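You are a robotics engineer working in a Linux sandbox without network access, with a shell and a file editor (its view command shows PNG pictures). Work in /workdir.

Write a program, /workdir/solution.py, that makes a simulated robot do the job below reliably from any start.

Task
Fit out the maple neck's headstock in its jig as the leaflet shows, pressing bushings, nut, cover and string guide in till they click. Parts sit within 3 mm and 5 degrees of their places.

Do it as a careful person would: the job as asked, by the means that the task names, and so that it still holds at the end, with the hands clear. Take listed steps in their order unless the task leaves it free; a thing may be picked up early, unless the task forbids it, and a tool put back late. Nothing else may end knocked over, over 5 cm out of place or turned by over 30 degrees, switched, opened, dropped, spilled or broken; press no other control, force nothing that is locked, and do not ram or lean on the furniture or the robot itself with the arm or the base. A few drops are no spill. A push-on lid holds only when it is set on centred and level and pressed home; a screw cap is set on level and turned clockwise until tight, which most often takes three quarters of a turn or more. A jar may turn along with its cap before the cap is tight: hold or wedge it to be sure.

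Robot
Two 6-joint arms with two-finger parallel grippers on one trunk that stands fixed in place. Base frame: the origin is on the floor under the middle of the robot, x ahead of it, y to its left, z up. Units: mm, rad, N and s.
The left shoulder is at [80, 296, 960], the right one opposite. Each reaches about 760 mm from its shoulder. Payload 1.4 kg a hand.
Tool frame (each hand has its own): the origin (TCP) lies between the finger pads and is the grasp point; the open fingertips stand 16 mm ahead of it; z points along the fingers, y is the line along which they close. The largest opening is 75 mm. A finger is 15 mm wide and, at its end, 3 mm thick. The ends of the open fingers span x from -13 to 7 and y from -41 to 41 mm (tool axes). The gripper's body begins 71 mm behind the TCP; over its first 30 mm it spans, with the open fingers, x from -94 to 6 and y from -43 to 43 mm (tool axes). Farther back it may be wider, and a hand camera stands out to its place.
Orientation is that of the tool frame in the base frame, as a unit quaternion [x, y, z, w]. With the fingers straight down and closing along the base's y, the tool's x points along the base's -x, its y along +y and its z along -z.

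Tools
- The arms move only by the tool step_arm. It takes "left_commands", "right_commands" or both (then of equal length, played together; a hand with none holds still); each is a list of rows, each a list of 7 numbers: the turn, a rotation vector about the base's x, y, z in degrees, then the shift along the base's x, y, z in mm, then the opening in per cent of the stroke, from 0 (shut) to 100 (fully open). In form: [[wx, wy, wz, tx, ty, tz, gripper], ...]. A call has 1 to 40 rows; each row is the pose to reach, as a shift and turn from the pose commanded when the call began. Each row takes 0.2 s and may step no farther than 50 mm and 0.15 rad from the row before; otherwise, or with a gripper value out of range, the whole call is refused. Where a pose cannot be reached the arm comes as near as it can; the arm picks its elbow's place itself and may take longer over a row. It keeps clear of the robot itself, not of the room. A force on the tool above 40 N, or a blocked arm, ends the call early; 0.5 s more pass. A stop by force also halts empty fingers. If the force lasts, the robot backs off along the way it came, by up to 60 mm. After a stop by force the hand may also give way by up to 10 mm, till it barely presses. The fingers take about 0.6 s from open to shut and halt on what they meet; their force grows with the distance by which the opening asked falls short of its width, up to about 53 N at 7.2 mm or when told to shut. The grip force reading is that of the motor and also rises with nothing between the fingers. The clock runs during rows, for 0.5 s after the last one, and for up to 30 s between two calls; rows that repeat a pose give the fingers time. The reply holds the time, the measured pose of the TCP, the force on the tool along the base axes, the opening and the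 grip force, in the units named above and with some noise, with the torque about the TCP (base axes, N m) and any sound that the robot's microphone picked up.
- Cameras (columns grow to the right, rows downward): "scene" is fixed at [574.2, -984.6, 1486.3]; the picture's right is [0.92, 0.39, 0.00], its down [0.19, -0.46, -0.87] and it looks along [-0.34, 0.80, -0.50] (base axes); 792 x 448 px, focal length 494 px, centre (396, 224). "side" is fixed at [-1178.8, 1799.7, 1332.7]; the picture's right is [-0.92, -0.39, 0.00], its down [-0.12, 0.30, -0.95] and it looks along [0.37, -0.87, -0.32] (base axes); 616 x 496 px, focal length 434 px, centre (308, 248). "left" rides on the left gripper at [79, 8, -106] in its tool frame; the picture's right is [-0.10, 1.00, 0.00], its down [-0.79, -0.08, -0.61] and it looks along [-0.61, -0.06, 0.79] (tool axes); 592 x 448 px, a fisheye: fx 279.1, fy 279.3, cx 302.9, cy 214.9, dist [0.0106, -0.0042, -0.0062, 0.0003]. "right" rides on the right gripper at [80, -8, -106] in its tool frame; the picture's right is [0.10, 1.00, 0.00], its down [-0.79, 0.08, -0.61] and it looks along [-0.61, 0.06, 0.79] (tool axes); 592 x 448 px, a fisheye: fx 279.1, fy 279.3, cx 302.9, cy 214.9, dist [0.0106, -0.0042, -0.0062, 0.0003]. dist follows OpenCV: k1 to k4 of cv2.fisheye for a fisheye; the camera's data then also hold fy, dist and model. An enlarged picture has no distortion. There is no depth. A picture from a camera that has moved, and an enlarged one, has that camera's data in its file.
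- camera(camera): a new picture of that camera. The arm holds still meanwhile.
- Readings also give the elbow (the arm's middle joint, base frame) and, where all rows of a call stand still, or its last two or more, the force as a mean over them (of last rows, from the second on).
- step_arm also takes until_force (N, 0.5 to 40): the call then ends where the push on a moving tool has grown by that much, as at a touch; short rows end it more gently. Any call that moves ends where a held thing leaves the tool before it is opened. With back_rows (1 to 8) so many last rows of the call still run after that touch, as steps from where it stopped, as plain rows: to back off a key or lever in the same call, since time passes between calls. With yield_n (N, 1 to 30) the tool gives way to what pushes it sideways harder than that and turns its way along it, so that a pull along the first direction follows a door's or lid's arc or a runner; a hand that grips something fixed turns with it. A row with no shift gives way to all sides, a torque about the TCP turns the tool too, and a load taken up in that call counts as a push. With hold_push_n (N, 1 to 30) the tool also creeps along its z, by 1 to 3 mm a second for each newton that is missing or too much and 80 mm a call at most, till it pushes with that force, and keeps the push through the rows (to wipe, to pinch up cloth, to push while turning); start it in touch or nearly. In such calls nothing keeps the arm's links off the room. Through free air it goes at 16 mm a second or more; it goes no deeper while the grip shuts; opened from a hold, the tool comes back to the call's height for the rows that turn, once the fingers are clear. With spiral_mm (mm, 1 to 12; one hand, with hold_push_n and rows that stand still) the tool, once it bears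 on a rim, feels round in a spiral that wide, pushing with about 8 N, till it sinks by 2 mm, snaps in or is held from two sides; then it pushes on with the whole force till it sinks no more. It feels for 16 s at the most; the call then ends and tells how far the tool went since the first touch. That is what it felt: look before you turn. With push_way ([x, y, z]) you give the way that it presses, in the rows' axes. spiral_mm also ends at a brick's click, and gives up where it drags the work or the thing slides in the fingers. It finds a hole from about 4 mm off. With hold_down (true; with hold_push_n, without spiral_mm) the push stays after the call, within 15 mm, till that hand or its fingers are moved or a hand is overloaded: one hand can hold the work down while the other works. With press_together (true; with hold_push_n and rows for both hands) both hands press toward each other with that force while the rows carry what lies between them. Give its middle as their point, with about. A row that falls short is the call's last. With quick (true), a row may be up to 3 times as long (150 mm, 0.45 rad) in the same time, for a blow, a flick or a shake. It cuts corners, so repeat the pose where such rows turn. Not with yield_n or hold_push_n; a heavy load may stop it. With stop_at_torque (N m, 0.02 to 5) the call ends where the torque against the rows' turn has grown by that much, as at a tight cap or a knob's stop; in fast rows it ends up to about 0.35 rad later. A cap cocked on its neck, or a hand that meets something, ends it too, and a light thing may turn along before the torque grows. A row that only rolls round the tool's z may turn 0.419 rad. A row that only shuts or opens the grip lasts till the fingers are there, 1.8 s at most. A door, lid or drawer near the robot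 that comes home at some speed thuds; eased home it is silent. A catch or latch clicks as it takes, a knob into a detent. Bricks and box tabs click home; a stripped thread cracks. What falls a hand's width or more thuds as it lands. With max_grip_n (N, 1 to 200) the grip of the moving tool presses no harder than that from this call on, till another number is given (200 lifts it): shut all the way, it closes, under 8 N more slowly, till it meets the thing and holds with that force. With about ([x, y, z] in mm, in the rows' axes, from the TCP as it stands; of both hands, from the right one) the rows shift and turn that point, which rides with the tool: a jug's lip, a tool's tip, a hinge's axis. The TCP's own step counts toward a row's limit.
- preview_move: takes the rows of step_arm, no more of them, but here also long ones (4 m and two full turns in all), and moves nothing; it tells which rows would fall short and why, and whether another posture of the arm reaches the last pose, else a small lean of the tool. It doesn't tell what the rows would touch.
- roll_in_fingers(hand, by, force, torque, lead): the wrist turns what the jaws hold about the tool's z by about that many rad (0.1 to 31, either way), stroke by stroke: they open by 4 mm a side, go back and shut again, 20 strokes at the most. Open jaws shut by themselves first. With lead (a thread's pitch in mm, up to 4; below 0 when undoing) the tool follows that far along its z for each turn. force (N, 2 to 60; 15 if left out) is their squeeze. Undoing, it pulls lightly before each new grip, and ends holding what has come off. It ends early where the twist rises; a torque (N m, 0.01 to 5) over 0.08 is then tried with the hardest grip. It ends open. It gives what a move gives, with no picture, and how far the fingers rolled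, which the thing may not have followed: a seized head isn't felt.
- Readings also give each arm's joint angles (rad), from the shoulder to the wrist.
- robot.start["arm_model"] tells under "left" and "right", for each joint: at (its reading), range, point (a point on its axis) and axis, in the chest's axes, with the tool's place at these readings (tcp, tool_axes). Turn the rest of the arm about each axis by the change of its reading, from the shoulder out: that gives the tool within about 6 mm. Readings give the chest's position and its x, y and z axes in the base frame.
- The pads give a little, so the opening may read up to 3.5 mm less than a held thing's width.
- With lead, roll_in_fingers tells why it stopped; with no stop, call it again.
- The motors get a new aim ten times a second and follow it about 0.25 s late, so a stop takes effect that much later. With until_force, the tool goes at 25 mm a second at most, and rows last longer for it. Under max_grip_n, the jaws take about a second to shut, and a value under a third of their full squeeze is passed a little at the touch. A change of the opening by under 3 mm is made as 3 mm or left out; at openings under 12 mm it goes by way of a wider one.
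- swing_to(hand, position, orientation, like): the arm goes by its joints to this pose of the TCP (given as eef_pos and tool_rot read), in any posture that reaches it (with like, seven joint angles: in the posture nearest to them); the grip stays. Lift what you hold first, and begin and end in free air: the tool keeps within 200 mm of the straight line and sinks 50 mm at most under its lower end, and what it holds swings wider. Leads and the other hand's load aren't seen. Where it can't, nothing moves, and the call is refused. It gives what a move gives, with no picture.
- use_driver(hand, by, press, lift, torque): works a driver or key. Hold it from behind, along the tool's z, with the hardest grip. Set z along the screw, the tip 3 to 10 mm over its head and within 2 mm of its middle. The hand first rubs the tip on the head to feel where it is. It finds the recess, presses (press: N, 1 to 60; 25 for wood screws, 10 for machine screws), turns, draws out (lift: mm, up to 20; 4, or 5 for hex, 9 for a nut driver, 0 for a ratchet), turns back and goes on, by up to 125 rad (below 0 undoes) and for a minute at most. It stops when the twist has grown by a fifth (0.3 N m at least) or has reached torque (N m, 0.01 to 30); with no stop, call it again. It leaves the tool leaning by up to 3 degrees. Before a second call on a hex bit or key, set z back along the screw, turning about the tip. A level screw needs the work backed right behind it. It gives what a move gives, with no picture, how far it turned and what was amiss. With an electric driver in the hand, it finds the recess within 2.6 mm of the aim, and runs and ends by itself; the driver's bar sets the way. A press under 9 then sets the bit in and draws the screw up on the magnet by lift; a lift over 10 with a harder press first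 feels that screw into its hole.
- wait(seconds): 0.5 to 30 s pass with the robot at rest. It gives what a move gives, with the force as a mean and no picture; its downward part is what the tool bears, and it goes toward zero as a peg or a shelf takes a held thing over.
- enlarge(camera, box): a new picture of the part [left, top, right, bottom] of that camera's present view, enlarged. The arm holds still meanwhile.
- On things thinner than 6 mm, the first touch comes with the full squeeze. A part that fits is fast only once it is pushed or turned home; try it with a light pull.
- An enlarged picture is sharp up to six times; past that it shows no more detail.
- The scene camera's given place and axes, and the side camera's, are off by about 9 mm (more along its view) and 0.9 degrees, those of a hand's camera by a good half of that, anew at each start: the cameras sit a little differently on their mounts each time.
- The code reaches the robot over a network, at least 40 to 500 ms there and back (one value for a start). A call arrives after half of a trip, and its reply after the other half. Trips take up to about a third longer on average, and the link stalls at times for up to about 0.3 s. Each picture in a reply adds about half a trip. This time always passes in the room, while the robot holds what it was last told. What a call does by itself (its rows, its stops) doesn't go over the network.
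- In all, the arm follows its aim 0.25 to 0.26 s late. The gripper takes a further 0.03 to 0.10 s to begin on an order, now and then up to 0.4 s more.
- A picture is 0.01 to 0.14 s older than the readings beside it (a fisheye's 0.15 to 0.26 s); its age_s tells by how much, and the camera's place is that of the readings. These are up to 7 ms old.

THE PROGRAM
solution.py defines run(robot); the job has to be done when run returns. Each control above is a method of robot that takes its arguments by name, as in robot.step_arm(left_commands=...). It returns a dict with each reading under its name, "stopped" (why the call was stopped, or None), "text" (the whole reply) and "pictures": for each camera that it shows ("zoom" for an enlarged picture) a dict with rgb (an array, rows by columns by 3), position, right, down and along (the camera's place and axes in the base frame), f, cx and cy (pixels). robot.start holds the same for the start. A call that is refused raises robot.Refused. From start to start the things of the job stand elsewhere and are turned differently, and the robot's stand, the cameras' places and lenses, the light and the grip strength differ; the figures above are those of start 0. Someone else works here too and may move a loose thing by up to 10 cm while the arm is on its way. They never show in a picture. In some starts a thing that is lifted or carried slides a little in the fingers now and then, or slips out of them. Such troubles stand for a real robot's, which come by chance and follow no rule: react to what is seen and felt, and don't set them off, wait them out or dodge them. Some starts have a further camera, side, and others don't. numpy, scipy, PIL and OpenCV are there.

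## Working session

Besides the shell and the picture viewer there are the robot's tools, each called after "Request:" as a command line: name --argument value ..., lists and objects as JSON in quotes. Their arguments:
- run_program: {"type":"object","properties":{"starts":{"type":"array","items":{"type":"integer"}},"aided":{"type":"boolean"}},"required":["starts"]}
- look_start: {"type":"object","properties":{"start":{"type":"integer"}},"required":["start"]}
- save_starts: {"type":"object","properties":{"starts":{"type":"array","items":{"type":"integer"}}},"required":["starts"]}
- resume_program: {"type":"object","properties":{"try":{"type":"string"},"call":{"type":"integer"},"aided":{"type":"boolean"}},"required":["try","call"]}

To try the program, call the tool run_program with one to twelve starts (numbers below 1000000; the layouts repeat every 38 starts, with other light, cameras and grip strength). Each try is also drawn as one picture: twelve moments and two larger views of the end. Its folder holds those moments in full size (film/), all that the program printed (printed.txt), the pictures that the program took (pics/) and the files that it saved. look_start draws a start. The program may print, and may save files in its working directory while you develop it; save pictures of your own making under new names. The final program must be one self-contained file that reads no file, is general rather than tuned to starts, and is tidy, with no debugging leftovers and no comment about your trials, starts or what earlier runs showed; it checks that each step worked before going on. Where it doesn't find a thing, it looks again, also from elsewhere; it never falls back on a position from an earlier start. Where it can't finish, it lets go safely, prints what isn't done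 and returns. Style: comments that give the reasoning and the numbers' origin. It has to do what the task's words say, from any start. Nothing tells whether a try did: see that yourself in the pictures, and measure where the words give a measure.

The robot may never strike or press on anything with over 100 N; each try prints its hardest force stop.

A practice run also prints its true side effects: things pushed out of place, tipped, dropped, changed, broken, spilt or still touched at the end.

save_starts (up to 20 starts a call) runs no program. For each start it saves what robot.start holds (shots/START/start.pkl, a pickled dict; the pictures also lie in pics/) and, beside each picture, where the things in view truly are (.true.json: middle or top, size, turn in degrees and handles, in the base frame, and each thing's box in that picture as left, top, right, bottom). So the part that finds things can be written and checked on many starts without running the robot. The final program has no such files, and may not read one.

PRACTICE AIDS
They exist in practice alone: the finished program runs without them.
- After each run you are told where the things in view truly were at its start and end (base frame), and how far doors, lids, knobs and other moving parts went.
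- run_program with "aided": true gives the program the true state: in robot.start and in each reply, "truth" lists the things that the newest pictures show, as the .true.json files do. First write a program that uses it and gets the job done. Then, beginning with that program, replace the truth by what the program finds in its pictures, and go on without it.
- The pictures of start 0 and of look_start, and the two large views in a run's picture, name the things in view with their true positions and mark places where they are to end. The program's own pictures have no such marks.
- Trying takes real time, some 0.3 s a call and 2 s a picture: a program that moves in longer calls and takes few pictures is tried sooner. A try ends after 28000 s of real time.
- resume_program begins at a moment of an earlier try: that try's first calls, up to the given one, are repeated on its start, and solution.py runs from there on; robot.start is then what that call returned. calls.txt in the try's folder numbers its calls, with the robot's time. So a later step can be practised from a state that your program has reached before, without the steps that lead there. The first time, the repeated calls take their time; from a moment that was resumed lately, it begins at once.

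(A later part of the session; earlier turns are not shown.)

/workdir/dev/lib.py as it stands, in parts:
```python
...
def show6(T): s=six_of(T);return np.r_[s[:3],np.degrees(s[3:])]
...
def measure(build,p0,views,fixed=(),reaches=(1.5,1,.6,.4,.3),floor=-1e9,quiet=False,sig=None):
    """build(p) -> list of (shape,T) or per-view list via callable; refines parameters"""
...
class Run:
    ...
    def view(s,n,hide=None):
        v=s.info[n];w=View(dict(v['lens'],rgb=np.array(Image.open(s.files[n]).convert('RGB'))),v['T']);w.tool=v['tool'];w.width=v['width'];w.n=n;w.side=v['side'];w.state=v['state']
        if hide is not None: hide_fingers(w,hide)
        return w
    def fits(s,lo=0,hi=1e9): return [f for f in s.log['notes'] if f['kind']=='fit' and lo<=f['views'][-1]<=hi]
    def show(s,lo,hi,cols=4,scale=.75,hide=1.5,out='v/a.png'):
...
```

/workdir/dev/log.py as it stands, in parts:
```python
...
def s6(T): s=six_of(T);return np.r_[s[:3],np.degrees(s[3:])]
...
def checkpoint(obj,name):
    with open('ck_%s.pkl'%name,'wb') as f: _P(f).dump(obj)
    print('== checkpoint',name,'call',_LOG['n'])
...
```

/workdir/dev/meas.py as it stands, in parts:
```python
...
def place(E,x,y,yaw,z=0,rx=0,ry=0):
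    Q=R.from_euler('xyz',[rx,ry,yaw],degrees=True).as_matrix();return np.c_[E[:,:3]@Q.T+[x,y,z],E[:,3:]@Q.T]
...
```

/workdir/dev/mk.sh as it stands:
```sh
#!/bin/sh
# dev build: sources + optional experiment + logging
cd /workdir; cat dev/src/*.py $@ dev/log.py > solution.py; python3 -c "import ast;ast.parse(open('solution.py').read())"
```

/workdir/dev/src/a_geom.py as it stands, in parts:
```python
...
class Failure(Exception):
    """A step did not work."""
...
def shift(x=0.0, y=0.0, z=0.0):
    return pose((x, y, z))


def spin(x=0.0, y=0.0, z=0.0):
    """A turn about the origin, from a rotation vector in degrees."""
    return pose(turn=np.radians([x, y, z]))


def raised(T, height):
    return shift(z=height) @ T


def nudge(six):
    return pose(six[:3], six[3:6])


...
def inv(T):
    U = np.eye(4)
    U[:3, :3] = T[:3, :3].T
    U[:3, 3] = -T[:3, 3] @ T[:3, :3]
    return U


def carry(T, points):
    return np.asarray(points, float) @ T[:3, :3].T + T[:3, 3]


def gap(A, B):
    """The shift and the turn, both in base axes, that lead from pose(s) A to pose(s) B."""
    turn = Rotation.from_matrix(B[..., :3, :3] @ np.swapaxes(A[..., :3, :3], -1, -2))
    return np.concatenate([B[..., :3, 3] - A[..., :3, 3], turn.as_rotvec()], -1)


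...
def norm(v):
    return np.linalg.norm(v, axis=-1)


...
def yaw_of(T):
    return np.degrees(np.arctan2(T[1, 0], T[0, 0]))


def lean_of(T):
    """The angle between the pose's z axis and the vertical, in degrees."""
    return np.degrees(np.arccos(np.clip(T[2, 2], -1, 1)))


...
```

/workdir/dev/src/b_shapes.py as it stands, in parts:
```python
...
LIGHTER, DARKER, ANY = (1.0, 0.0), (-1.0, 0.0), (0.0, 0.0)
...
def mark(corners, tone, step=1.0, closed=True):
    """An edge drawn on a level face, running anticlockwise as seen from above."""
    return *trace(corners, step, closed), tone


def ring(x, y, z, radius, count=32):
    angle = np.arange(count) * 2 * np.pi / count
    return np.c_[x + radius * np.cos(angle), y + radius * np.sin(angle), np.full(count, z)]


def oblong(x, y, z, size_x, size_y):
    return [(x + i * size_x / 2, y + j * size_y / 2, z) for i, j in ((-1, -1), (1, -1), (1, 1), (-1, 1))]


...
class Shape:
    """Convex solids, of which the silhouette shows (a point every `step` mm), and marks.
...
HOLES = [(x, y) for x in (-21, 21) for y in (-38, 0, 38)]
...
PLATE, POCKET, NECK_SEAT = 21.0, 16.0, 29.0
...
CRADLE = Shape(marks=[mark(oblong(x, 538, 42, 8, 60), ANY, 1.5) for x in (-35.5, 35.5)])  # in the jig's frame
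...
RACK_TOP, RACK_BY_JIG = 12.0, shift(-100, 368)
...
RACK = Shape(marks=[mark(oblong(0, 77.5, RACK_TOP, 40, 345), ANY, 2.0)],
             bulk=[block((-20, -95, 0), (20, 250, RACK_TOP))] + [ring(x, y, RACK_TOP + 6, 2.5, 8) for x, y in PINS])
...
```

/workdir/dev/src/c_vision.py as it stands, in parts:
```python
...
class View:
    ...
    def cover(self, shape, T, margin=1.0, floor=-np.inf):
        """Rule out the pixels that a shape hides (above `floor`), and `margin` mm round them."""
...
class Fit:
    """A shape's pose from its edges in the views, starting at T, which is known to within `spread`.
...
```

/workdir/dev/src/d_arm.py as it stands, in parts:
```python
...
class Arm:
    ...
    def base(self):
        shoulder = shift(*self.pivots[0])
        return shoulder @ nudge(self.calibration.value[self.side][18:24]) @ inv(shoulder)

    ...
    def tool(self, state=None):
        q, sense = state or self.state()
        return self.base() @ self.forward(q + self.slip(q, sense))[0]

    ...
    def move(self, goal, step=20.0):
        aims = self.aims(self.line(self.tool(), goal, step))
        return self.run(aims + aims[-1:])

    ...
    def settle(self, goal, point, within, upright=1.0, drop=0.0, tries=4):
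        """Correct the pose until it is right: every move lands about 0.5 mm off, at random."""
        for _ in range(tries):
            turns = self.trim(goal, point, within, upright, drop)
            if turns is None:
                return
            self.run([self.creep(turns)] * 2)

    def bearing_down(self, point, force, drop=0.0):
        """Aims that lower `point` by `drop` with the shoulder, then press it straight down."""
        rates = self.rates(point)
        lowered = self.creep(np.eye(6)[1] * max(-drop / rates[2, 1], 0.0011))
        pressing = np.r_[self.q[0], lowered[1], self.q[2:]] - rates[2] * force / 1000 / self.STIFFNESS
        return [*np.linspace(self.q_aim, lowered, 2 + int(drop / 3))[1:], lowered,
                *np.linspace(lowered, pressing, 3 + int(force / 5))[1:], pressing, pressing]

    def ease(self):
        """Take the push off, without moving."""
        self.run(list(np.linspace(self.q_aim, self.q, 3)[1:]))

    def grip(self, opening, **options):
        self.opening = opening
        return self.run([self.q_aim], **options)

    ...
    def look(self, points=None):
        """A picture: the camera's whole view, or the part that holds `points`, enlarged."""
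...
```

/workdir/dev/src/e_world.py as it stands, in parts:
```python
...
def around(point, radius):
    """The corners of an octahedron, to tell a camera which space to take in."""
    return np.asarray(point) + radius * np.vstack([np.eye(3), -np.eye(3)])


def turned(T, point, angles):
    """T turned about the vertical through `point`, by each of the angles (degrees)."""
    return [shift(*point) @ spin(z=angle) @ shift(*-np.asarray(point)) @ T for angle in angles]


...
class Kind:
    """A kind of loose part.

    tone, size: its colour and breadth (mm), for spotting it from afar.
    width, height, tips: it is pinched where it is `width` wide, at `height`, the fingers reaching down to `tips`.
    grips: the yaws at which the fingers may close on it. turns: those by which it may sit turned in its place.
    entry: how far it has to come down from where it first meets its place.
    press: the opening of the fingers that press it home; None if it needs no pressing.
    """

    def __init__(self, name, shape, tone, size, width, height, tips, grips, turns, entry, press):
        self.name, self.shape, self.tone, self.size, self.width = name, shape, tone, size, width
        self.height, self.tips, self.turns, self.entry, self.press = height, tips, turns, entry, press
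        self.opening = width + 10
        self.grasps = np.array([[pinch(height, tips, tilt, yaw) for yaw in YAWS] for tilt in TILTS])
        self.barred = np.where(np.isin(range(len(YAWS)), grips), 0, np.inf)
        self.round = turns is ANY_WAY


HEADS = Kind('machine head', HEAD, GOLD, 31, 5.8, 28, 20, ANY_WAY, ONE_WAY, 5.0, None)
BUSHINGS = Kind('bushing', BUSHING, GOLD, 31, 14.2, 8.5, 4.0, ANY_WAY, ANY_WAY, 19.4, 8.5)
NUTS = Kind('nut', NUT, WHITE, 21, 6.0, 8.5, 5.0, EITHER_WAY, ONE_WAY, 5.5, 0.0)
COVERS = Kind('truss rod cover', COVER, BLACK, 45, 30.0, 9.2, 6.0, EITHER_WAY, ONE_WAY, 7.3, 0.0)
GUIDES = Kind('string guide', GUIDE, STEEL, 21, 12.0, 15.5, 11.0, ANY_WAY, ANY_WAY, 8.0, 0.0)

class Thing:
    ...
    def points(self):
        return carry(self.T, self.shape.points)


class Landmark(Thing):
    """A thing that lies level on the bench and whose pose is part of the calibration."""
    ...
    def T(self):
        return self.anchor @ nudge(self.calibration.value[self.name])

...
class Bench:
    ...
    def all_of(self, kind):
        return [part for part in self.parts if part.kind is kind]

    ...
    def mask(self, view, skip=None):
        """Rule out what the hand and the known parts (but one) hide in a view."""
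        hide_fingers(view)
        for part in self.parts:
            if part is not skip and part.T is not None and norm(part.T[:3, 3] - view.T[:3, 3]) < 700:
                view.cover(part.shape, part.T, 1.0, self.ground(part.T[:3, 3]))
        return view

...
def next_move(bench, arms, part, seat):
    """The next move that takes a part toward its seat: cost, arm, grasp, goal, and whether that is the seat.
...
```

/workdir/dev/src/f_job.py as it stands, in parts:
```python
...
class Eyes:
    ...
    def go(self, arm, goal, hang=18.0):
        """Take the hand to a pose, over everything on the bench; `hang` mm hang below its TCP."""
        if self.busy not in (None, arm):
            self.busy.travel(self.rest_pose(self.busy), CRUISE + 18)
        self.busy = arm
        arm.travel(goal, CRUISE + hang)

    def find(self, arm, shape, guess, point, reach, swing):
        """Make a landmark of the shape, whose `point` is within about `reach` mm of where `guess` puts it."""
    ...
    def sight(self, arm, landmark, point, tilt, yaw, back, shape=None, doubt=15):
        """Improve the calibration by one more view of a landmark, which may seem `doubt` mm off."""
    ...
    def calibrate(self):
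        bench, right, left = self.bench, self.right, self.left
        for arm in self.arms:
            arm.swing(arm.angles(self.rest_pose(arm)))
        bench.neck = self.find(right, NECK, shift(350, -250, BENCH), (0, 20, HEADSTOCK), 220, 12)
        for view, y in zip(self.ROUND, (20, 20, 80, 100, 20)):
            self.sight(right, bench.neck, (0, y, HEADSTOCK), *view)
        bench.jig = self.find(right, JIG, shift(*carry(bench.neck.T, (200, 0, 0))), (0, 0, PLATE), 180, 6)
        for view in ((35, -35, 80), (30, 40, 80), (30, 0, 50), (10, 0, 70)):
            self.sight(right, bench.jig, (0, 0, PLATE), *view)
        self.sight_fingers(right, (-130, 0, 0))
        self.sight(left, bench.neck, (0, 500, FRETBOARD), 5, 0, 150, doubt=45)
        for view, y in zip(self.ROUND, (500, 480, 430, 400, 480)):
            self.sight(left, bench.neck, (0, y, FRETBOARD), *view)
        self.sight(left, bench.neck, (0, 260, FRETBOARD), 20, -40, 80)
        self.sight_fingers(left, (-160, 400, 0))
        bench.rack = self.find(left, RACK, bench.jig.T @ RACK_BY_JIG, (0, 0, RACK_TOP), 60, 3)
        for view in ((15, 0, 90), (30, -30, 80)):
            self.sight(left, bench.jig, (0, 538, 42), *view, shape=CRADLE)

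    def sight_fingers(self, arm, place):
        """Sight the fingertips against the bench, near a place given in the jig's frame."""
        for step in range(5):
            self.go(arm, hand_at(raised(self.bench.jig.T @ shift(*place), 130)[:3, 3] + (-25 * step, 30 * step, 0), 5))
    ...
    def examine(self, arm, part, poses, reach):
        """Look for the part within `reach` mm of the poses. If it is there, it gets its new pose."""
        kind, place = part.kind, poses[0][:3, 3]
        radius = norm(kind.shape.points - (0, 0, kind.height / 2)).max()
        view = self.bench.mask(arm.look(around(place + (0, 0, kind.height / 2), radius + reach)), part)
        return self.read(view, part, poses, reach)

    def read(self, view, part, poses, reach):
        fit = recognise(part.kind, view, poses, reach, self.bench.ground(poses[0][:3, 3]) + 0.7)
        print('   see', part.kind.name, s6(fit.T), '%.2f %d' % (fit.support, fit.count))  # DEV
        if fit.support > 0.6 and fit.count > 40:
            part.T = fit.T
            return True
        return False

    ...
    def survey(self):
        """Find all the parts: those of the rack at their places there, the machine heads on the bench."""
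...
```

View /workdir/v/a.png

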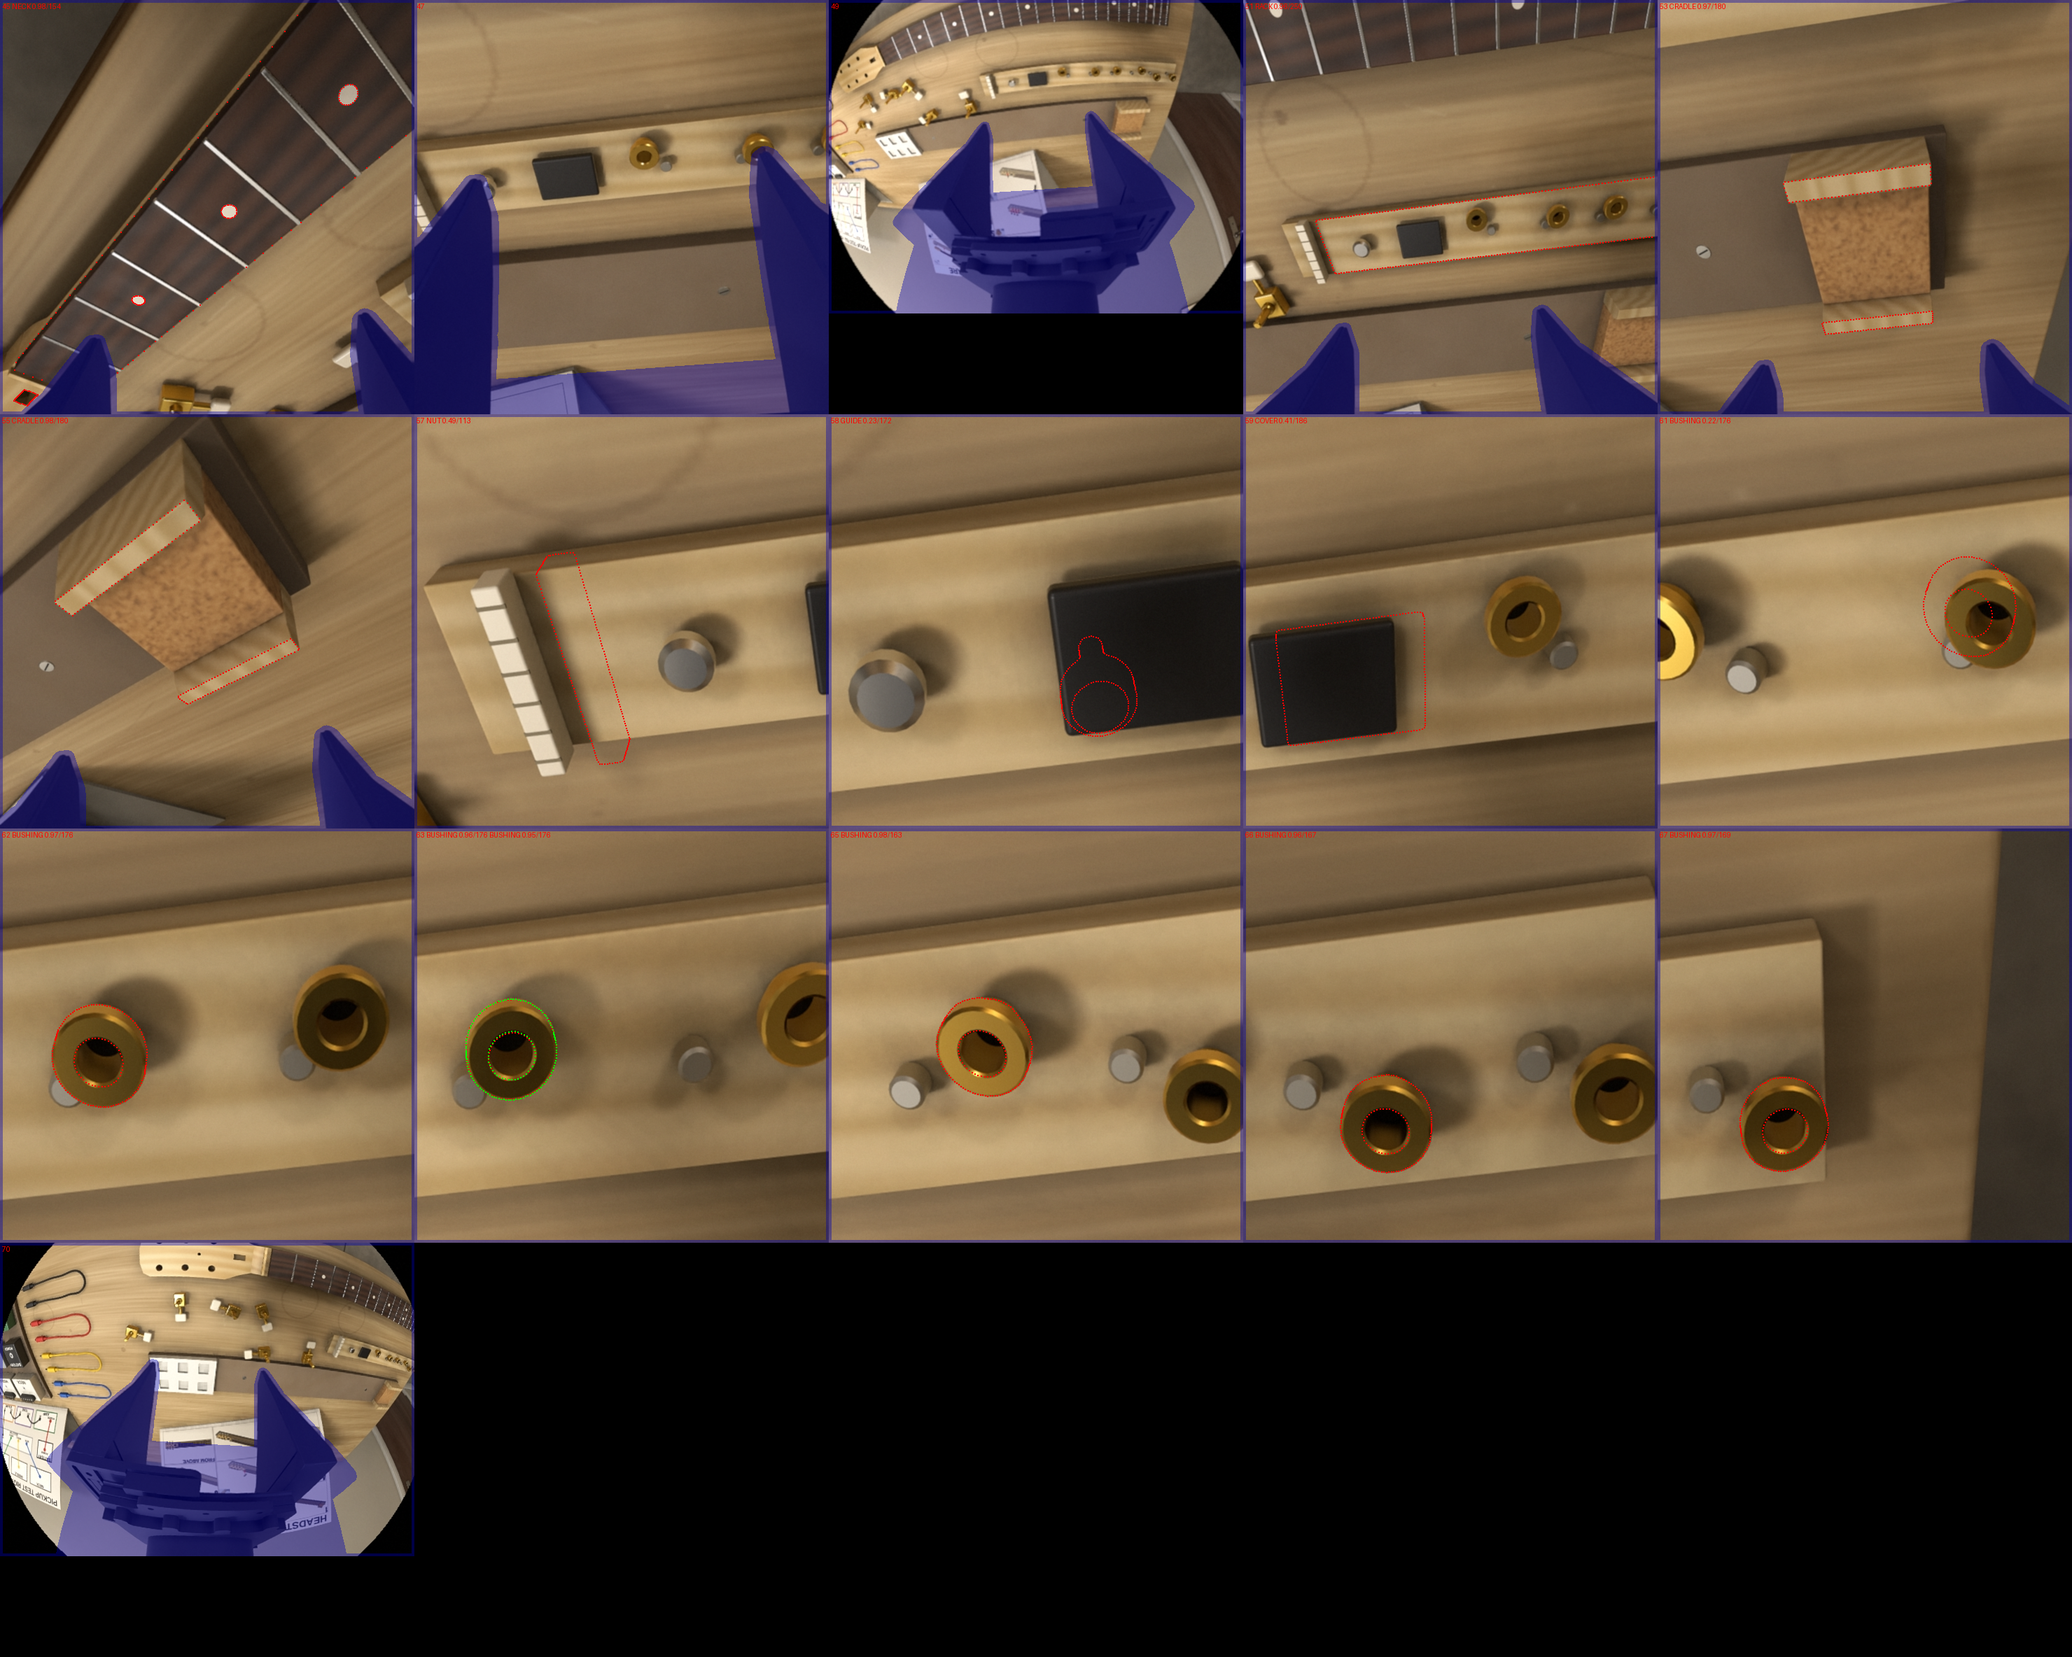

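```bash
cd /workdir; cat > dev/t.py <<'E'
exec(open('dev/lib.py').read())
r=Run(22)
for f in r.fits(53,55): print(f['shape'],show6(f['T0']),show6(f['T']),f['support'])
F=[f for f in r.fits(53,55) if f['support']>.9]
vs=[r.view(53),r.view(55)];Ts=[[f for f in F if f['views'][0]==v.n][0]['T'] for v in vs]
def build(p):
    sh=Shape(marks=[mark(oblong(x,538,42,p.w,p.l),ANY,1.5) for x in (-p.x,p.x)])
    return lambda i:[(sh,Ts[i]@nudge([getattr(p,'%s%d'%(k,i))*s for k,s in zip('abcdef',(1,1,1,.002,.002,.002))]))]
p0=dict(w=8,l=60,x=35.5,**{'%s%d'%(k,i):0 for k in 'abcdef' for i in (0,1)})
measure(build,p0,vs,fixed=('x',))
# the rack from the far end picture
v=r.view(67);T=shift(527.38,-242.78,740)@spin(z=1.02)@RACK_BY_JIG
for n in (49,57,67):
  v=r.view(n,1.5);f=Fit(RACK,[v],T,(3,3,.3,.003,.003,.003),2.);print(show6(inv(T)@f.T),f.support,f.count)
E
python3 dev/t.py
```

```text
CRADLE [ 526.93 -242.43  740.25   -0.      0.02    0.83] [ 527.63 -243.03  743.69   -0.45   -0.83    0.81] 0.9666666666666667
CRADLE [ 526.91 -244.56  740.2    -0.01    0.      0.94] [ 528.16 -244.09  736.57    0.3    -0.55    0.97] 0.9833333333333333
358 pts med 0.017 w=8.02 l=60.00(0.1) a0=0.04(0.4) a1=-0.03(0.4) b0=0.00 b1=0.01(0.1) c0=0.02(0.5) c1=-0.00(0.4) d0=-0.01(0.4) d1=0.01(0.4) e0=0.02(0.6) e1=0.07(0.6) f0=0.05(0.4) f1=-0.02(0.3)
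[-0.29 -0.57  0.06  0.09 -0.02 -0.2 ] 0.6 385
[ 0.49  0.07 -0.1   0.02  0.06 -0.05] 0.8932038834951457 103
[ 1.11  1.28 -0.06 -0.07  0.03 -0.02] 0.6136363636363636 44
```

```bash
cd /workdir/dev; python3 - <<'E'
p='src/f_job.py';s=open(p).read()
s=s.replace('''        bench.rack = self.find(left, RACK, bench.jig.T @ RACK_BY_JIG, (0, 0, RACK_TOP), 60, 3)
        for view in ((15, 0, 90), (30, -30, 80)):
            self.sight(left, bench.jig, (0, 538, 42), *view, shape=CRADLE)
''','''        for view in ((15, 0, 90), (30, -30, 80)):
            self.sight(left, bench.jig, (0, 538, 42), *view, shape=CRADLE)
        bench.rack = Landmark(self.calibration, RACK, bench.jig.T @ RACK_BY_JIG)
        if not any([self.sight(left, bench.rack, (0, y, RACK_TOP), 5, 0, 110, doubt=6) for y in (210, -55)]):
            bench.rack = self.find(left, RACK, bench.rack.T, (0, 77, RACK_TOP), 120, 6)
''')
open(p,'w').write(s)
p='src/e_world.py';s=open(p).read()
s=s.replace("    entry: how far it has to come down from where it first meets its place.\n",
"    entry: how far it goes into its hole. over: how far above its seat it is clear of everything.\n")
s=s.replace("grips, turns, entry, press):","grips, turns, entry, over, press):")
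s=s.replace("self.entry, self.press = height, tips, turns, entry, press","self.entry, self.over, self.press = height, tips, turns, entry, over, press")
s=s.replace("ONE_WAY, 5.0, None)","ONE_WAY, 5.0, 5.0, None)").replace("ANY_WAY, 19.4, 8.5)","ANY_WAY, 6.4, 19.4, 8.5)").replace("ONE_WAY, 5.5, 0.0)","ONE_WAY, 5.5, 5.5, 0.0)").replace("ONE_WAY, 7.3, 0.0)","ONE_WAY, 7.3, 7.3, 0.0)").replace("ANY_WAY, 8.0, 0.0)","ANY_WAY, 8.0, 8.0, 0.0)")
s=s.replace("        self.opening = width + 10\n","        self.opening, self.top = width + 10, shape.points[:, 2].max()\n        self.radius = norm(shape.points - (0, 0, height / 2)).max()\n")
open(p,'w').write(s)
p='src/f_job.py';s=open(p).read()
s=s.replace('''        radius = norm(kind.shape.points - (0, 0, kind.height / 2)).max()
''','').replace("kind.height / 2), radius + reach)","kind.height / 2), kind.radius + reach)")
open(p,'w').write(s)
E
cat > src/g_hands.py <<'E'

# --------------------------------------------------------------------------- handling

class Hands(Eyes):
    """Picks parts up and puts them down."""

    def pick(self, arm, part, grasp):
        """Take a part. Gives its pose in the tool's frame, or None if it lies otherwise than was thought."""
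        kind, thought = part.kind, part.T
        arm.opening = kind.opening
        self.go(arm, raised(part.T @ grasp, kind.top - kind.tips + 25))
        if not self.examine(arm, part, turned(part.T, part.T[:3, 3], [0] if kind.round else (0, -8, 8)), 10):
            part.T = None
            raise Failure(f'the {kind.name} is no longer where it was')
        moved = gap(thought, part.T)
        if norm(moved[:3]) > 4 or norm(moved[3:]) > 0.1:
            return None
        goal, point = part.T @ grasp, carry(inv(grasp), (0, 0, kind.height))
        above = raised(goal, kind.top - kind.tips + 3)
        arm.move(above, 12)
        arm.settle(above, point, 1.2, 2.0)
        arm.move(goal, 6)
        arm.settle(goal, point, 0.9, 0.6)
        miss = carry(inv(arm.tool()) @ goal, point) - point
        arm.grip(0)
        print('   grip', miss, arm.width)  # DEV
        self.check_hold(arm, part)
        arm.move(raised(arm.tool(), 12), 4)
        return shift(miss[0], 0, miss[2]) @ inv(grasp)  # closing has centred it between the fingers

    @staticmethod
    def check_hold(arm, part):
        if not -3.5 < arm.width - part.kind.width < 1.0:  # the pads give
            raise Failure(f'the {part.kind.name} is not in the fingers')

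    def regard(self, arm, part, held, base):
        """See how the part sits in the fingers and, in the same picture, where the base is."""
        kind = part.kind
        view = self.bench.mask(arm.look(around(carry(arm.tool() @ held, (0, 0, kind.height / 2)), 45)), part)
        frame = view.tool @ shift(*carry(held, (0, 0, kind.height)))
        fit = Fit(kind.shape, [view], view.tool @ held, (1.5, 0.4, 0.7, 0.02, 0.06, 0.06), 2.0, frame=frame)
        print('   held', s6(inv(view.tool @ held) @ fit.T), '%.2f %d' % (fit.support, fit.count))  # DEV
        if fit.support > 0.5:
            held = inv(view.tool) @ fit.T
        view.cover(kind.shape, view.tool @ held)
        local = Fit(base.shape, [view], base.T, (1.5, 1.5, 0.4, 0.004, 0.004, 0.005), 1.5)
        print('   base', s6(inv(base.T) @ local.T), '%.2f %d' % (local.support, local.count))  # DEV
        return held, local.T if local.support > 0.5 else base.T

    def carry_to(self, arm, part, held, goal):
        part.T = None
        self.go(arm, goal @ inv(held), max(18, -(arm.tool()[:3, :3] @ held[:3, 3])[2]))
        self.check_hold(arm, part)

    def let_go(self, arm, part, held):
        """Open the fingers round a part that stands, and back off upward."""
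        kind = part.kind
        arm.ease()
        part.T = arm.tool() @ held
        arm.grip(kind.opening)
        arm.move(raised(arm.tool(), kind.top - kind.tips + 25), 8)

    def set_down(self, arm, part, held, goal):
        self.carry_to(arm, part, held, raised(goal, 8))
        arm.settle(raised(goal, 3) @ inv(held), held[:3, 3], 3.0, 1.5)
        arm.run(arm.bearing_down(held[:3, 3], 2.0, drop=4.0))
        self.let_go(arm, part, held)
        part.T = shift(*part.T[:2, 3], goal[2, 3]) @ spin(z=yaw_of(part.T))

    def insert(self, arm, part, held, base, goal):
        kind = part.kind
        seat = inv(base.T) @ goal
        self.carry_to(arm, part, held, raised(goal, kind.over + 8))
        held, local = self.regard(arm, part, held, base)
        goal, point = local @ seat, held[:3, 3]
        if kind.over > kind.entry:
            arm.settle(raised(goal, kind.over + 3) @ inv(held), point, 0.5, 2.0)
        for offset in [(0, 0), (0, 0), *ring(0, 0, 0, 0.9, 6)[:, :2]]:
            rim = shift(*offset, kind.entry) @ goal @ inv(held)
            arm.move(raised(rim, 3), 5)
            arm.settle(rim, point, 0.3, 1.5, drop=3.0)
            before = s6(inv(goal) @ arm.tool() @ held)  # DEV
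            arm.run(arm.bearing_down(point, 4.0, drop=3.0 + kind.entry))
            self.check_hold(arm, part)
            height = (inv(goal) @ arm.tool() @ held)[2, 3]
            print('   tap', np.array(offset), before, s6(inv(goal) @ arm.tool() @ held), arm.reply['right_mean force'])  # DEV
            if height < kind.entry - 2.5:
                break
        self.let_go(arm, part, held)

    def standing_out(self, arm, part, seat):
        """How far the part stands out of its seat; None if it is not there."""
        kind = part.kind
        view = self.bench.mask(arm.look(around(seat[:3, 3] + (0, 0, kind.height / 2), 45)), part)
        floor = seat[2, 3] + kind.entry + 0.7
        fits = [Fit(kind.shape, [view], raised(seat, z), (0.5, 0.5, 3, 0.03, 0.03, 0.001 if kind.round else 0.04), 2.0, floor)
                for z in np.arange(0, kind.entry + 2, 2.5)]
        fit = max(fits, key=lambda fit: fit.support)
        print('   seated', s6(inv(seat) @ fit.T), '%.2f %d' % (fit.support, fit.count))  # DEV
        if fit.support > 0.55:
            part.T = fit.T
            return fit.T[2, 3] - seat[2, 3]
E
cat > x6.py <<'E'

def run(robot):
    e=Hands(robot);e.calibrate();e.survey();b=e.bench
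    print('jig',s6(e.bench.jig.T),'rack in jig',s6(inv(e.bench.jig.T)@e.bench.rack.T))
    checkpoint(e,'survey')
    for x,y in HOLES[::-1]:
        seat=b.jig.T@shift(x,y,POCKET)@spin(z=0 if x>0 else 180)
        loose=[p for p in b.all_of(HEADS) if not p.done and p.T is not None]
        part=min(loose,key=lambda p:next_move(b,e.arms,p,seat)[0])
        for k in range(4):
            cost,arm,grasp,goal,last=next_move(b,e.arms,part,seat)
            print('move',s6(part.T),'cost %.2f'%cost,arm.side,s6(goal),last,'tilt %.0f'%lean_of(grasp@spin(y=180)))
            held=e.pick(arm,part,grasp)
            if held is None: continue
            if last:
                e.insert(arm,part,held,b.jig,goal);e.standing_out(arm,part,seat);part.done=True;break
            e.set_down(arm,part,held,goal)
    checkpoint(e,'heads')
E
./mk.sh dev/x6.py
```

```text
(no output)
```

Request:
run_program --starts '[5,0]' --aided true

```text
start 5: the program crashed; ended at 120 s after 76 calls; force stops 0; side effects: none; picture: runs/023_start5/film.png
truly, at the start (base frame, mm): fretted maple neck middle [307.0, 2.0, 753.0], turned -90.0 degrees; gold machine head middle [445.0, -334.0, 760.0], turned -18.0 degrees; gold machine head middle [453.0, -18.0, 760.0], turned 96.0 degrees; gold machine head middle [395.0, -259.0, 760.0], turned -86.0 degrees; gold machine head middle [392.0, -187.0, 760.0], turned 165.0 degrees; gold machine head middle [401.0, -122.0, 760.0], turned -62.0 degrees; gold machine head middle [469.0, -120.0, 760.0], turned -167.0 degrees; gold bushing middle [430.0, 362.0, 757.0], turned -78.0 degrees; gold bushing middle [430.0, 326.0, 757.0], turned -86.0 degrees; gold bushing middle [418.0, 292.0, 757.0], turned -94.0 degrees; gold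 bushing middle [418.0, 246.0, 757.0], turned -94.0 degrees; gold bushing middle [419.0, 209.0, 757.0], turned -96.0 degrees; gold bushing middle [415.0, 155.0, 757.0], turned -96.0 degrees; truss rod cover middle [425.0, 115.0, 753.0], turned -90.0 degrees; silver string guide middle [425.0, 73.0, 753.0], turned -90.0 degrees; white string nut middle [425.0, 37.0, 757.0], turned -90.0 degrees
truly, at the end (base frame, mm): fretted maple neck middle [307.0, 2.0, 753.0], turned -90.0 degrees; gold machine head middle [445.0, -334.0, 760.0], turned -18.0 degrees; gold machine head middle [453.0, -18.0, 760.0], turned 96.0 degrees; gold machine head middle [395.0, -259.0, 760.0], turned -86.0 degrees; gold machine head middle [392.0, -187.0, 760.0], turned 165.0 degrees; gold machine head middle [401.0, -122.0, 760.0], turned -62.0 degrees; gold machine head middle [469.0, -120.0, 760.0], turned -167.0 degrees; gold bushing middle [430.0, 362.0, 757.0], turned -78.0 degrees; gold bushing middle [430.0, 326.0, 757.0], turned -86.0 degrees; gold bushing middle [418.0, 292.0, 757.0], turned -94.0 degrees; gold bushing middle [418.0, 246.0, 757.0], turned -94.0 degrees; gold bushing middle [419.0, 209.0, 757.0], turned -96.0 degrees; gold bushing middle [415.0, 155.0, 757.0], turned -96.0 degrees; truss rod cover middle [425.0, 115.0, 753.0], turned -90.0 degrees; silver string guide middle [425.0, 73.0, 753.0], turned -90.0 degrees; white string nut middle [425.0, 37.0, 757.0], turned -90.0 degrees
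3.63 751.8    0.01   0.01   0.64] 0.96 173
   see bushing [423.54 369.94 751.8   -0.01   0.02   0.61] 0.97 166
scan right [ 426.67 -203.88  740.  ] 19
   see machine head [ 388.4  -120.58  739.97   -0.18    0.2    28.58] 0.80 215
   see machine head [ 463.63   -8.97  739.99    0.25   -0.   -173.34] 0.98 244
   see machine head [ 395.65 -167.16  739.97   -0.05   -0.04 -104.35] 0.93 225
   see machine head [464.84 -99.   739.96   0.11  -0.06 -75.66] 0.89 256
   see machine head [ 443.24 -337.4   739.96    0.01    0.18   72.75] 0.84 252
   see machine head [ 383.54 -252.46  739.97    0.      0.15    4.59] 0.88 218
jig [ 527.26 -242.36  740.17   -0.01   -0.01    0.87] rack in jig [-100.66  374.92   -0.29    0.01    0.01   -0.26]
== checkpoint survey call 76
calls 76 pics 42 real 63 s cpu 10 s
Traceback (most recent call last):
  File "solution.py", line 1359, in run
    try: _run(rec)
         ~~~~^^^^^
  File "solution.py", line 1301, in run
    part=min(loose,key=lambda p:next_move(b,e.arms,p,seat)[0])
  File "solution.py", line 1301, in <lambda>
    part=min(loose,key=lambda p:next_move(b,e.arms,p,seat)[0])
                                ~~~~~~~~~^^^^^^^^^^^^^^^^^
  File "solution.py", line 1034, in next_move
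    take = {arm: grip_costs(bench, arm, part, part.T) + kind.barred for arm in arms}
                 ~~~~~~~~~~^^^^^^^^^^^^^^^^^^^^^^^^^^
  File "solution.py", line 1007, in grip_costs
    room = np.minimum(arm.room(tools), arm.room(raised(tools, max(0, CRUISE - T[2, 3]) + 10)))
                      ~~~~~~~~^^^^^^^
  File "solution.py", line 613, in room
    q = np.nan_to_num(self.angles(T), nan=9.0)
                      ~~~~~~~~~~~^^^
  File "solution.py", line 609, in angles
    return self.inverse(inv(self.base()) @ T, q)
           ~~~~~~~~~~~~^^^^^^^^^^^^^^^^^^^^^^^^^
  File "solution.py", line 571, in inverse
    miss, jacobian = gap(now, T) * weight, jacobian * weight[:, None]
                     ~~~^^^^^^^^
  File "solution.py", line 58, in gap
    turn = Rotation.from_matrix(B[..., :3, :3] @ np.swapaxes(A[..., :3, :3], -1, -2))
  File "scipy/spatial/transform/_rotation.pyx", line 1128, in scipy.spatial.transform._rotation.Rotation.from_matrix
ValueError: Expected `matrix` to have shape (3, 3) or (N, 3, 3), got (21, 24, 3, 3)

start 0: the program crashed; ended at 127 s after 85 calls; force stops 0; side effects: none; picture: runs/023_start0/film.png
truly, at the start (base frame, mm): fretted maple neck middle [406.0, 137.0, 753.0], turned -90.0 degrees; gold machine head middle [500.0, 94.0, 760.0], turned -75.0 degrees; gold machine head middle [508.0, 4.0, 760.0], turned -113.0 degrees; gold machine head middle [575.0, -28.0, 760.0], turned 179.0 degrees; gold machine head middle [534.0, -140.0, 760.0], turned -105.0 degrees; gold machine head middle [704.0, -242.0, 760.0], turned -175.0 degrees; gold machine head middle [530.0, -186.0, 760.0], turned 97.0 degrees; gold bushing middle [537.0, 444.0, 757.0], turned -85.0 degrees; gold bushing middle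 [525.0, 413.0, 757.0], turned -90.0 degrees; gold bushing middle [525.0, 376.0, 757.0], turned -90.0 degrees; gold bushing middle [535.0, 343.0, 757.0], turned -84.0 degrees; gold bushing middle [523.0, 311.0, 757.0], turned -77.0 degrees; gold bushing middle [514.0, 262.0, 757.0], turned -92.0 degrees; truss rod cover middle [525.0, 215.0, 753.0], turned -90.0 degrees; silver string guide middle [525.0, 173.0, 753.0], turned -90.0 degrees; white string nut middle [525.0, 137.0, 757.0], turned -90.0 degrees
truly, at the end (base frame, mm): fretted maple neck middle [406.0, 137.0, 753.0], turned -90.0 degrees; gold machine head middle [500.0, 94.0, 760.0], turned -75.0 degrees; gold machine head middle [508.0, 4.0, 760.0], turned -113.0 degrees; gold machine head middle [575.0, -28.0, 760.0], turned 179.0 degrees; gold machine head middle [534.0, -140.0, 760.0], turned -105.0 degrees; gold machine head middle [704.0, -242.0, 760.0], turned -175.0 degrees; gold machine head middle [530.0, -186.0, 760.0], turned 97.0 degrees; gold bushing middle [537.0, 444.0, 757.0], turned -85.0 degrees; gold bushing middle [525.0, 413.0, 757.0], turned -90.0 degrees; gold bushing middle [525.0, 376.0, 757.0], turned -90.0 degrees; gold bushing middle [535.0, 343.0, 757.0], turned -84.0 degrees; gold bushing middle [523.0, 311.0, 757.0], turned -77.0 degrees; gold bushing middle [514.0, 262.0, 757.0], turned -92.0 degrees; truss rod cover middle [525.0, 215.0, 753.0], turned -90.0 degrees; silver string guide middle [525.0, 173.0, 753.0], turned -90.0 degrees; white string nut middle [525.0, 137.0, 757.0], turned -90.0 degrees
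.      0.01   -0.    -86.12] 0.12 220
   see machine head [ 591.19 -308.59  740.      0.      0.01 -122.19] 0.07 247
   see machine head [ 421.89 -152.45  754.04    0.      0.    100.59] 0.05 219
   see machine head [ 421.62 -107.7   754.05    0.      0.01 -101.58] 0.09 224
   see machine head [ 515.89 -315.23  740.      0.01    0.01 -149.03] 0.13 237
   see machine head [421.06 -71.01 754.04   0.    -0.   -99.63] 0.07 219
   see machine head [ 408.8   111.73  766.09    0.     -0.   -178.91] 0.10 239
scan right [ 503.35 -206.03  740.  ] 28
   see machine head [ 689.75 -219.74  739.96    0.16    0.11  -83.31] 0.84 248
jig [ 612.56 -144.6   740.17   -0.01   -0.01    0.75] rack in jig [-99.26 377.29  -0.27   0.01   0.01   0.06]
== checkpoint survey call 85
calls 85 pics 50 real 71 s cpu 13 s
Traceback (most recent call last):
  File "solution.py", line 1359, in run
    try: _run(rec)
         ~~~~^^^^^
  File "solution.py", line 1301, in run
    part=min(loose,key=lambda p:next_move(b,e.arms,p,seat)[0])
  File "solution.py", line 1301, in <lambda>
    part=min(loose,key=lambda p:next_move(b,e.arms,p,seat)[0])
                                ~~~~~~~~~^^^^^^^^^^^^^^^^^
  File "solution.py", line 1034, in next_move
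    take = {arm: grip_costs(bench, arm, part, part.T) + kind.barred for arm in arms}
                 ~~~~~~~~~~^^^^^^^^^^^^^^^^^^^^^^^^^^
  File "solution.py", line 1007, in grip_costs
    room = np.minimum(arm.room(tools), arm.room(raised(tools, max(0, CRUISE - T[2, 3]) + 10)))
                      ~~~~~~~~^^^^^^^
  File "solution.py", line 613, in room
    q = np.nan_to_num(self.angles(T), nan=9.0)
                      ~~~~~~~~~~~^^^
  File "solution.py", line 609, in angles
    return self.inverse(inv(self.base()) @ T, q)
           ~~~~~~~~~~~~^^^^^^^^^^^^^^^^^^^^^^^^^
  File "solution.py", line 571, in inverse
    miss, jacobian = gap(now, T) * weight, jacobian * weight[:, None]
                     ~~~^^^^^^^^
  File "solution.py", line 58, in gap
    turn = Rotation.from_matrix(B[..., :3, :3] @ np.swapaxes(A[..., :3, :3], -1, -2))
  File "scipy/spatial/transform/_rotation.pyx", line 1128, in scipy.spatial.transform._rotation.Rotation.from_matrix
ValueError: Expected `matrix` to have shape (3, 3) or (N, 3, 3), got (21, 24, 3, 3)
```

```bash
cd /workdir; sed -n 19,36p runs/023_start5/printed.txt; sed -n 1,60p runs/023_start0/printed.txt | cut -c1-110; python3 - <<'E'
p='dev/src/a_geom.py';s=open(p).read()
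s=s.replace('''    turn = Rotation.from_matrix(B[..., :3, :3] @ np.swapaxes(A[..., :3, :3], -1, -2))
    return np.concatenate([B[..., :3, 3] - A[..., :3, 3], turn.as_rotvec()], -1)
''','''    way = B[..., :3, 3] - A[..., :3, 3]
    turn = Rotation.from_matrix((B[..., :3, :3] @ np.swapaxes(A[..., :3, :3], -1, -2)).reshape(-1, 3, 3))
    return np.concatenate([way, turn.as_rotvec().reshape(way.shape)], -1)
''')
open(p,'w').write(s)
E
cat > dev/t.py <<'E'
exec(open('dev/lib.py').read())
r=Run('runs/023_start0');print(list(r.info));r.show(49,85,7,.5)
E
python3 dev/t.py
```

```text
sight left (0, 260, 26.0) 20 -40 [-1.4  -0.69  0.05] 0.98 154 chi 1.6
fingers [ 0.42  0.27  0.4  -0.11 -0.12  0.25] 0.773972602739726
sight left (0, 538, 42) 15 0 [ 0.45  0.28 -1.53] 0.97 180 chi 5.3
sight left (0, 538, 42) 30 -30 [-0.12 -2.55 -0.57] 0.98 180 chi 9.0
sight left (0, 210, 12.0) 5 0 [ 0.51  4.47 -1.  ] 0.97 153 chi 1.2
sight left (0, -55, 12.0) 5 0 [-1.07  5.12 -2.09] 0.94 137 chi 5.9
   see nut [422.75  44.84 751.79   0.03   0.02   1.01] 0.81 113
   see string guide [422.07  80.74 743.8    0.02   0.     0.62] 0.91 176
   see truss rod cover [421.3  122.51 747.78  -0.02  -0.04   0.99] 0.99 185
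   see bushing [411.47 163.86 751.79  -0.05  -0.02   0.62] 0.96 161
   see bushing [414.86 217.89 751.8    0.    -0.03   0.61] 0.96 176
   see bushing [412.91 255.02 751.81  -0.04   0.02   0.58] 0.92 176
   see bushing [412.59 299.7  751.8   -0.    -0.03   0.62] 0.95 176
   see bushing [424.52 333.63 751.8    0.01   0.01   0.64] 0.96 173
   see bushing [423.54 369.94 751.8   -0.01   0.02   0.61] 0.97 166
scan right [ 426.67 -203.88  740.  ] 19
   see machine head [ 388.4  -120.58  739.97   -0.18    0.2    28.58] 0.80 215
   see machine head [ 463.63   -8.97  739.99    0.25   -0.   -173.34] 0.98 244
find [ 412.06 -111.93  744.03    1.04   -1.79    1.57] 1.0 374
sight right (0, 20, 14.0) 25 -40 [-4.96  1.2   1.57] 1.00 327 chi 0.2
sight right (0, 20, 14.0) 0 50 [-1.77 -2.25 -0.36] 1.00 315 chi 0.4
sight right (0, 80, 14.0) 30 0 [-0.46 -0.65 -0.01] 0.99 265 chi 0.9
sight right (0, 100, 14.0) 15 80 [0.83 0.71 0.38] 0.99 201 chi 1.4
sight right (0, 20, 14.0) 10 -80 [-0.14 -1.99  0.1 ] 1.00 348 chi 1.1
find [ 618.14 -151.05  742.76   -0.11   -0.16    0.09] 0.9867924528301887 530
sight right (0, 0, 21.0) 35 -35 [-0.82 -0.42 -0.41] 0.93 527 chi 1.3
sight right (0, 0, 21.0) 30 40 [-1.2  -0.19 -0.84] 0.95 528 chi 1.3
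sight right (0, 0, 21.0) 30 0 [-0.25 -0.2  -0.56] 0.97 530 chi 1.1
sight right (0, 0, 21.0) 10 0 [ 0.15  0.29 -0.67] 0.95 530 chi 1.7
fingers [0.04 0.18 0.5  0.14 0.07 0.48] 0.7568493150684932
sight left (0, 500, 26.0) 5 0 [21.61 -0.33 -0.07] 0.91 256 chi 0.2
sight left (0, 500, 26.0) 25 -40 [-2.79  3.6   3.26] 0.92 212 chi 0.4
sight left (0, 480, 26.0) 0 50 [-2.22 -2.22  0.03] 0.92 170 chi 0.3
sight left (0, 430, 26.0) 30 0 [1.16 0.01 1.3 ] 0.97 208 chi 0.6
sight left (0, 400, 26.0) 15 80 [ 0.65  0.75 -0.09] 0.99 224 chi 0.6
sight left (0, 480, 26.0) 10 -80 [0.28 0.49 0.38] 0.80 205 chi 0.9
sight left (0, 260, 26.0) 20 -40 [ 0.17 -0.92  0.62] 0.97 180 chi 1.9
fingers [ 0.56 -0.42  1.28 -0.07 -0.1  -0.63] 0.7993197278911565
sight left (0, 538, 42) 15 0 [ 3.87  1.53 -0.88] 0.97 180 chi 3.3
sight left (0, 538, 42) 30 -30 [-1.16 -0.38 -0.7 ] 0.97 180 chi 2.9
sight left (0, 210, 12.0) 5 0 [ 0.23  5.62 -0.9 ] 0.92 151 chi 1.1
sight left (0, -55, 12.0) 5 0 [ 1.08  5.52 -0.94] 0.93 135 chi 4.5
   see nut [510.04 142.99 751.84   0.     0.01   0.75] 0.80 113
   see string guide [509.62 179.04 743.84   0.     0.02   0.81] 0.95 174
   see truss rod cover [508.92 220.91 747.83  -0.01   0.09   0.7 ] 1.00 186
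   see bushing [497.94 268.77 751.83  -0.03  -0.02   0.81] 0.96 159
   see bushing [505.4  318.4  751.84   0.01   0.01   0.84] 0.95 171
   see bushing [517.31 350.77 751.83   0.01   0.01   0.81] 0.96 161
   see bushing [506.64 383.5  751.84   0.02   0.04   0.81] 0.99 157
   see bushing [506.07 420.59 751.84   0.03   0.07   0.82] 0.96 164
   see bushing [517.89 452.16 751.83   0.01   0.     0.81] 0.97 160
scan right [ 512.05 -105.91  740.  ] 25
   see machine head [470.97  97.66 739.99  -0.05  -0.25  16.3 ] 0.91 249
   see machine head [479.92  16.04 739.98   0.12   0.03 -22.12] 0.86 253
   see machine head [560.06  -6.88 740.01   0.1   -0.42 -90.81] 0.84 256
   see machine head [ 508.37 -128.69  740.      0.09   -0.07  -13.8 ] 0.87 221
   see machine head [ 530.09 -176.09  739.99    0.03    0.03 -172.23] 0.79 240
   see machine head [ 682.8  -333.77  740.      0.01   -0.    -86.12] 0.12 220
   see machine head [ 591.19 -308.59  740.      0.      0.01 -122.19] 0.07 247
   see machine head [ 421.89 -152.45  754.04    0.      0.    100.59] 0.05 219
   see machine head [ 421.62 -107.7   754.05    0.      0.01 -101.58] 0.09 224
   see machine head [ 515.89 -315.23  740.      0.01    0.01 -149.03] 0.13 237
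   see machine head [421.06 -71.01 754.04   0.    -0.   -99.63] 0.07 219
   see machine head [ 408.8   111.73  766.09    0.     -0.   -178.91] 0.10 239
scan right [ 503.35 -206.03  740.  ] 28
   see machine head [ 689.75 -219.74  739.96    0.16    0.11  -83.31] 0.84 248
jig [ 612.56 -144.6   740.17   -0.01   -0.01    0.75] rack in jig [-99.26 377.29  -0.27   0.01   0.01   0.06]
== checkpoint survey call 85
calls 85 pics 50 real 71 s cpu 13 s
Traceback (most recent call last):
  File "solution.py", line 1359, in run
    try: _run(rec)
         ~~~~^^^^^
  File "solution.py", line 1301, in run
[4, 6, 8, 10, 12, 14, 16, 18, 20, 22, 24, 26, 28, 30, 33, 35, 37, 39, 41, 43, 45, 47, 49, 51, 53, 55, 57, 58, 59, 61, 62, 63, 65, 66, 67, 70, 71, 72, 73, 74, 75, 76, 77, 78, 79, 80, 81, 82, 84, 85]
```

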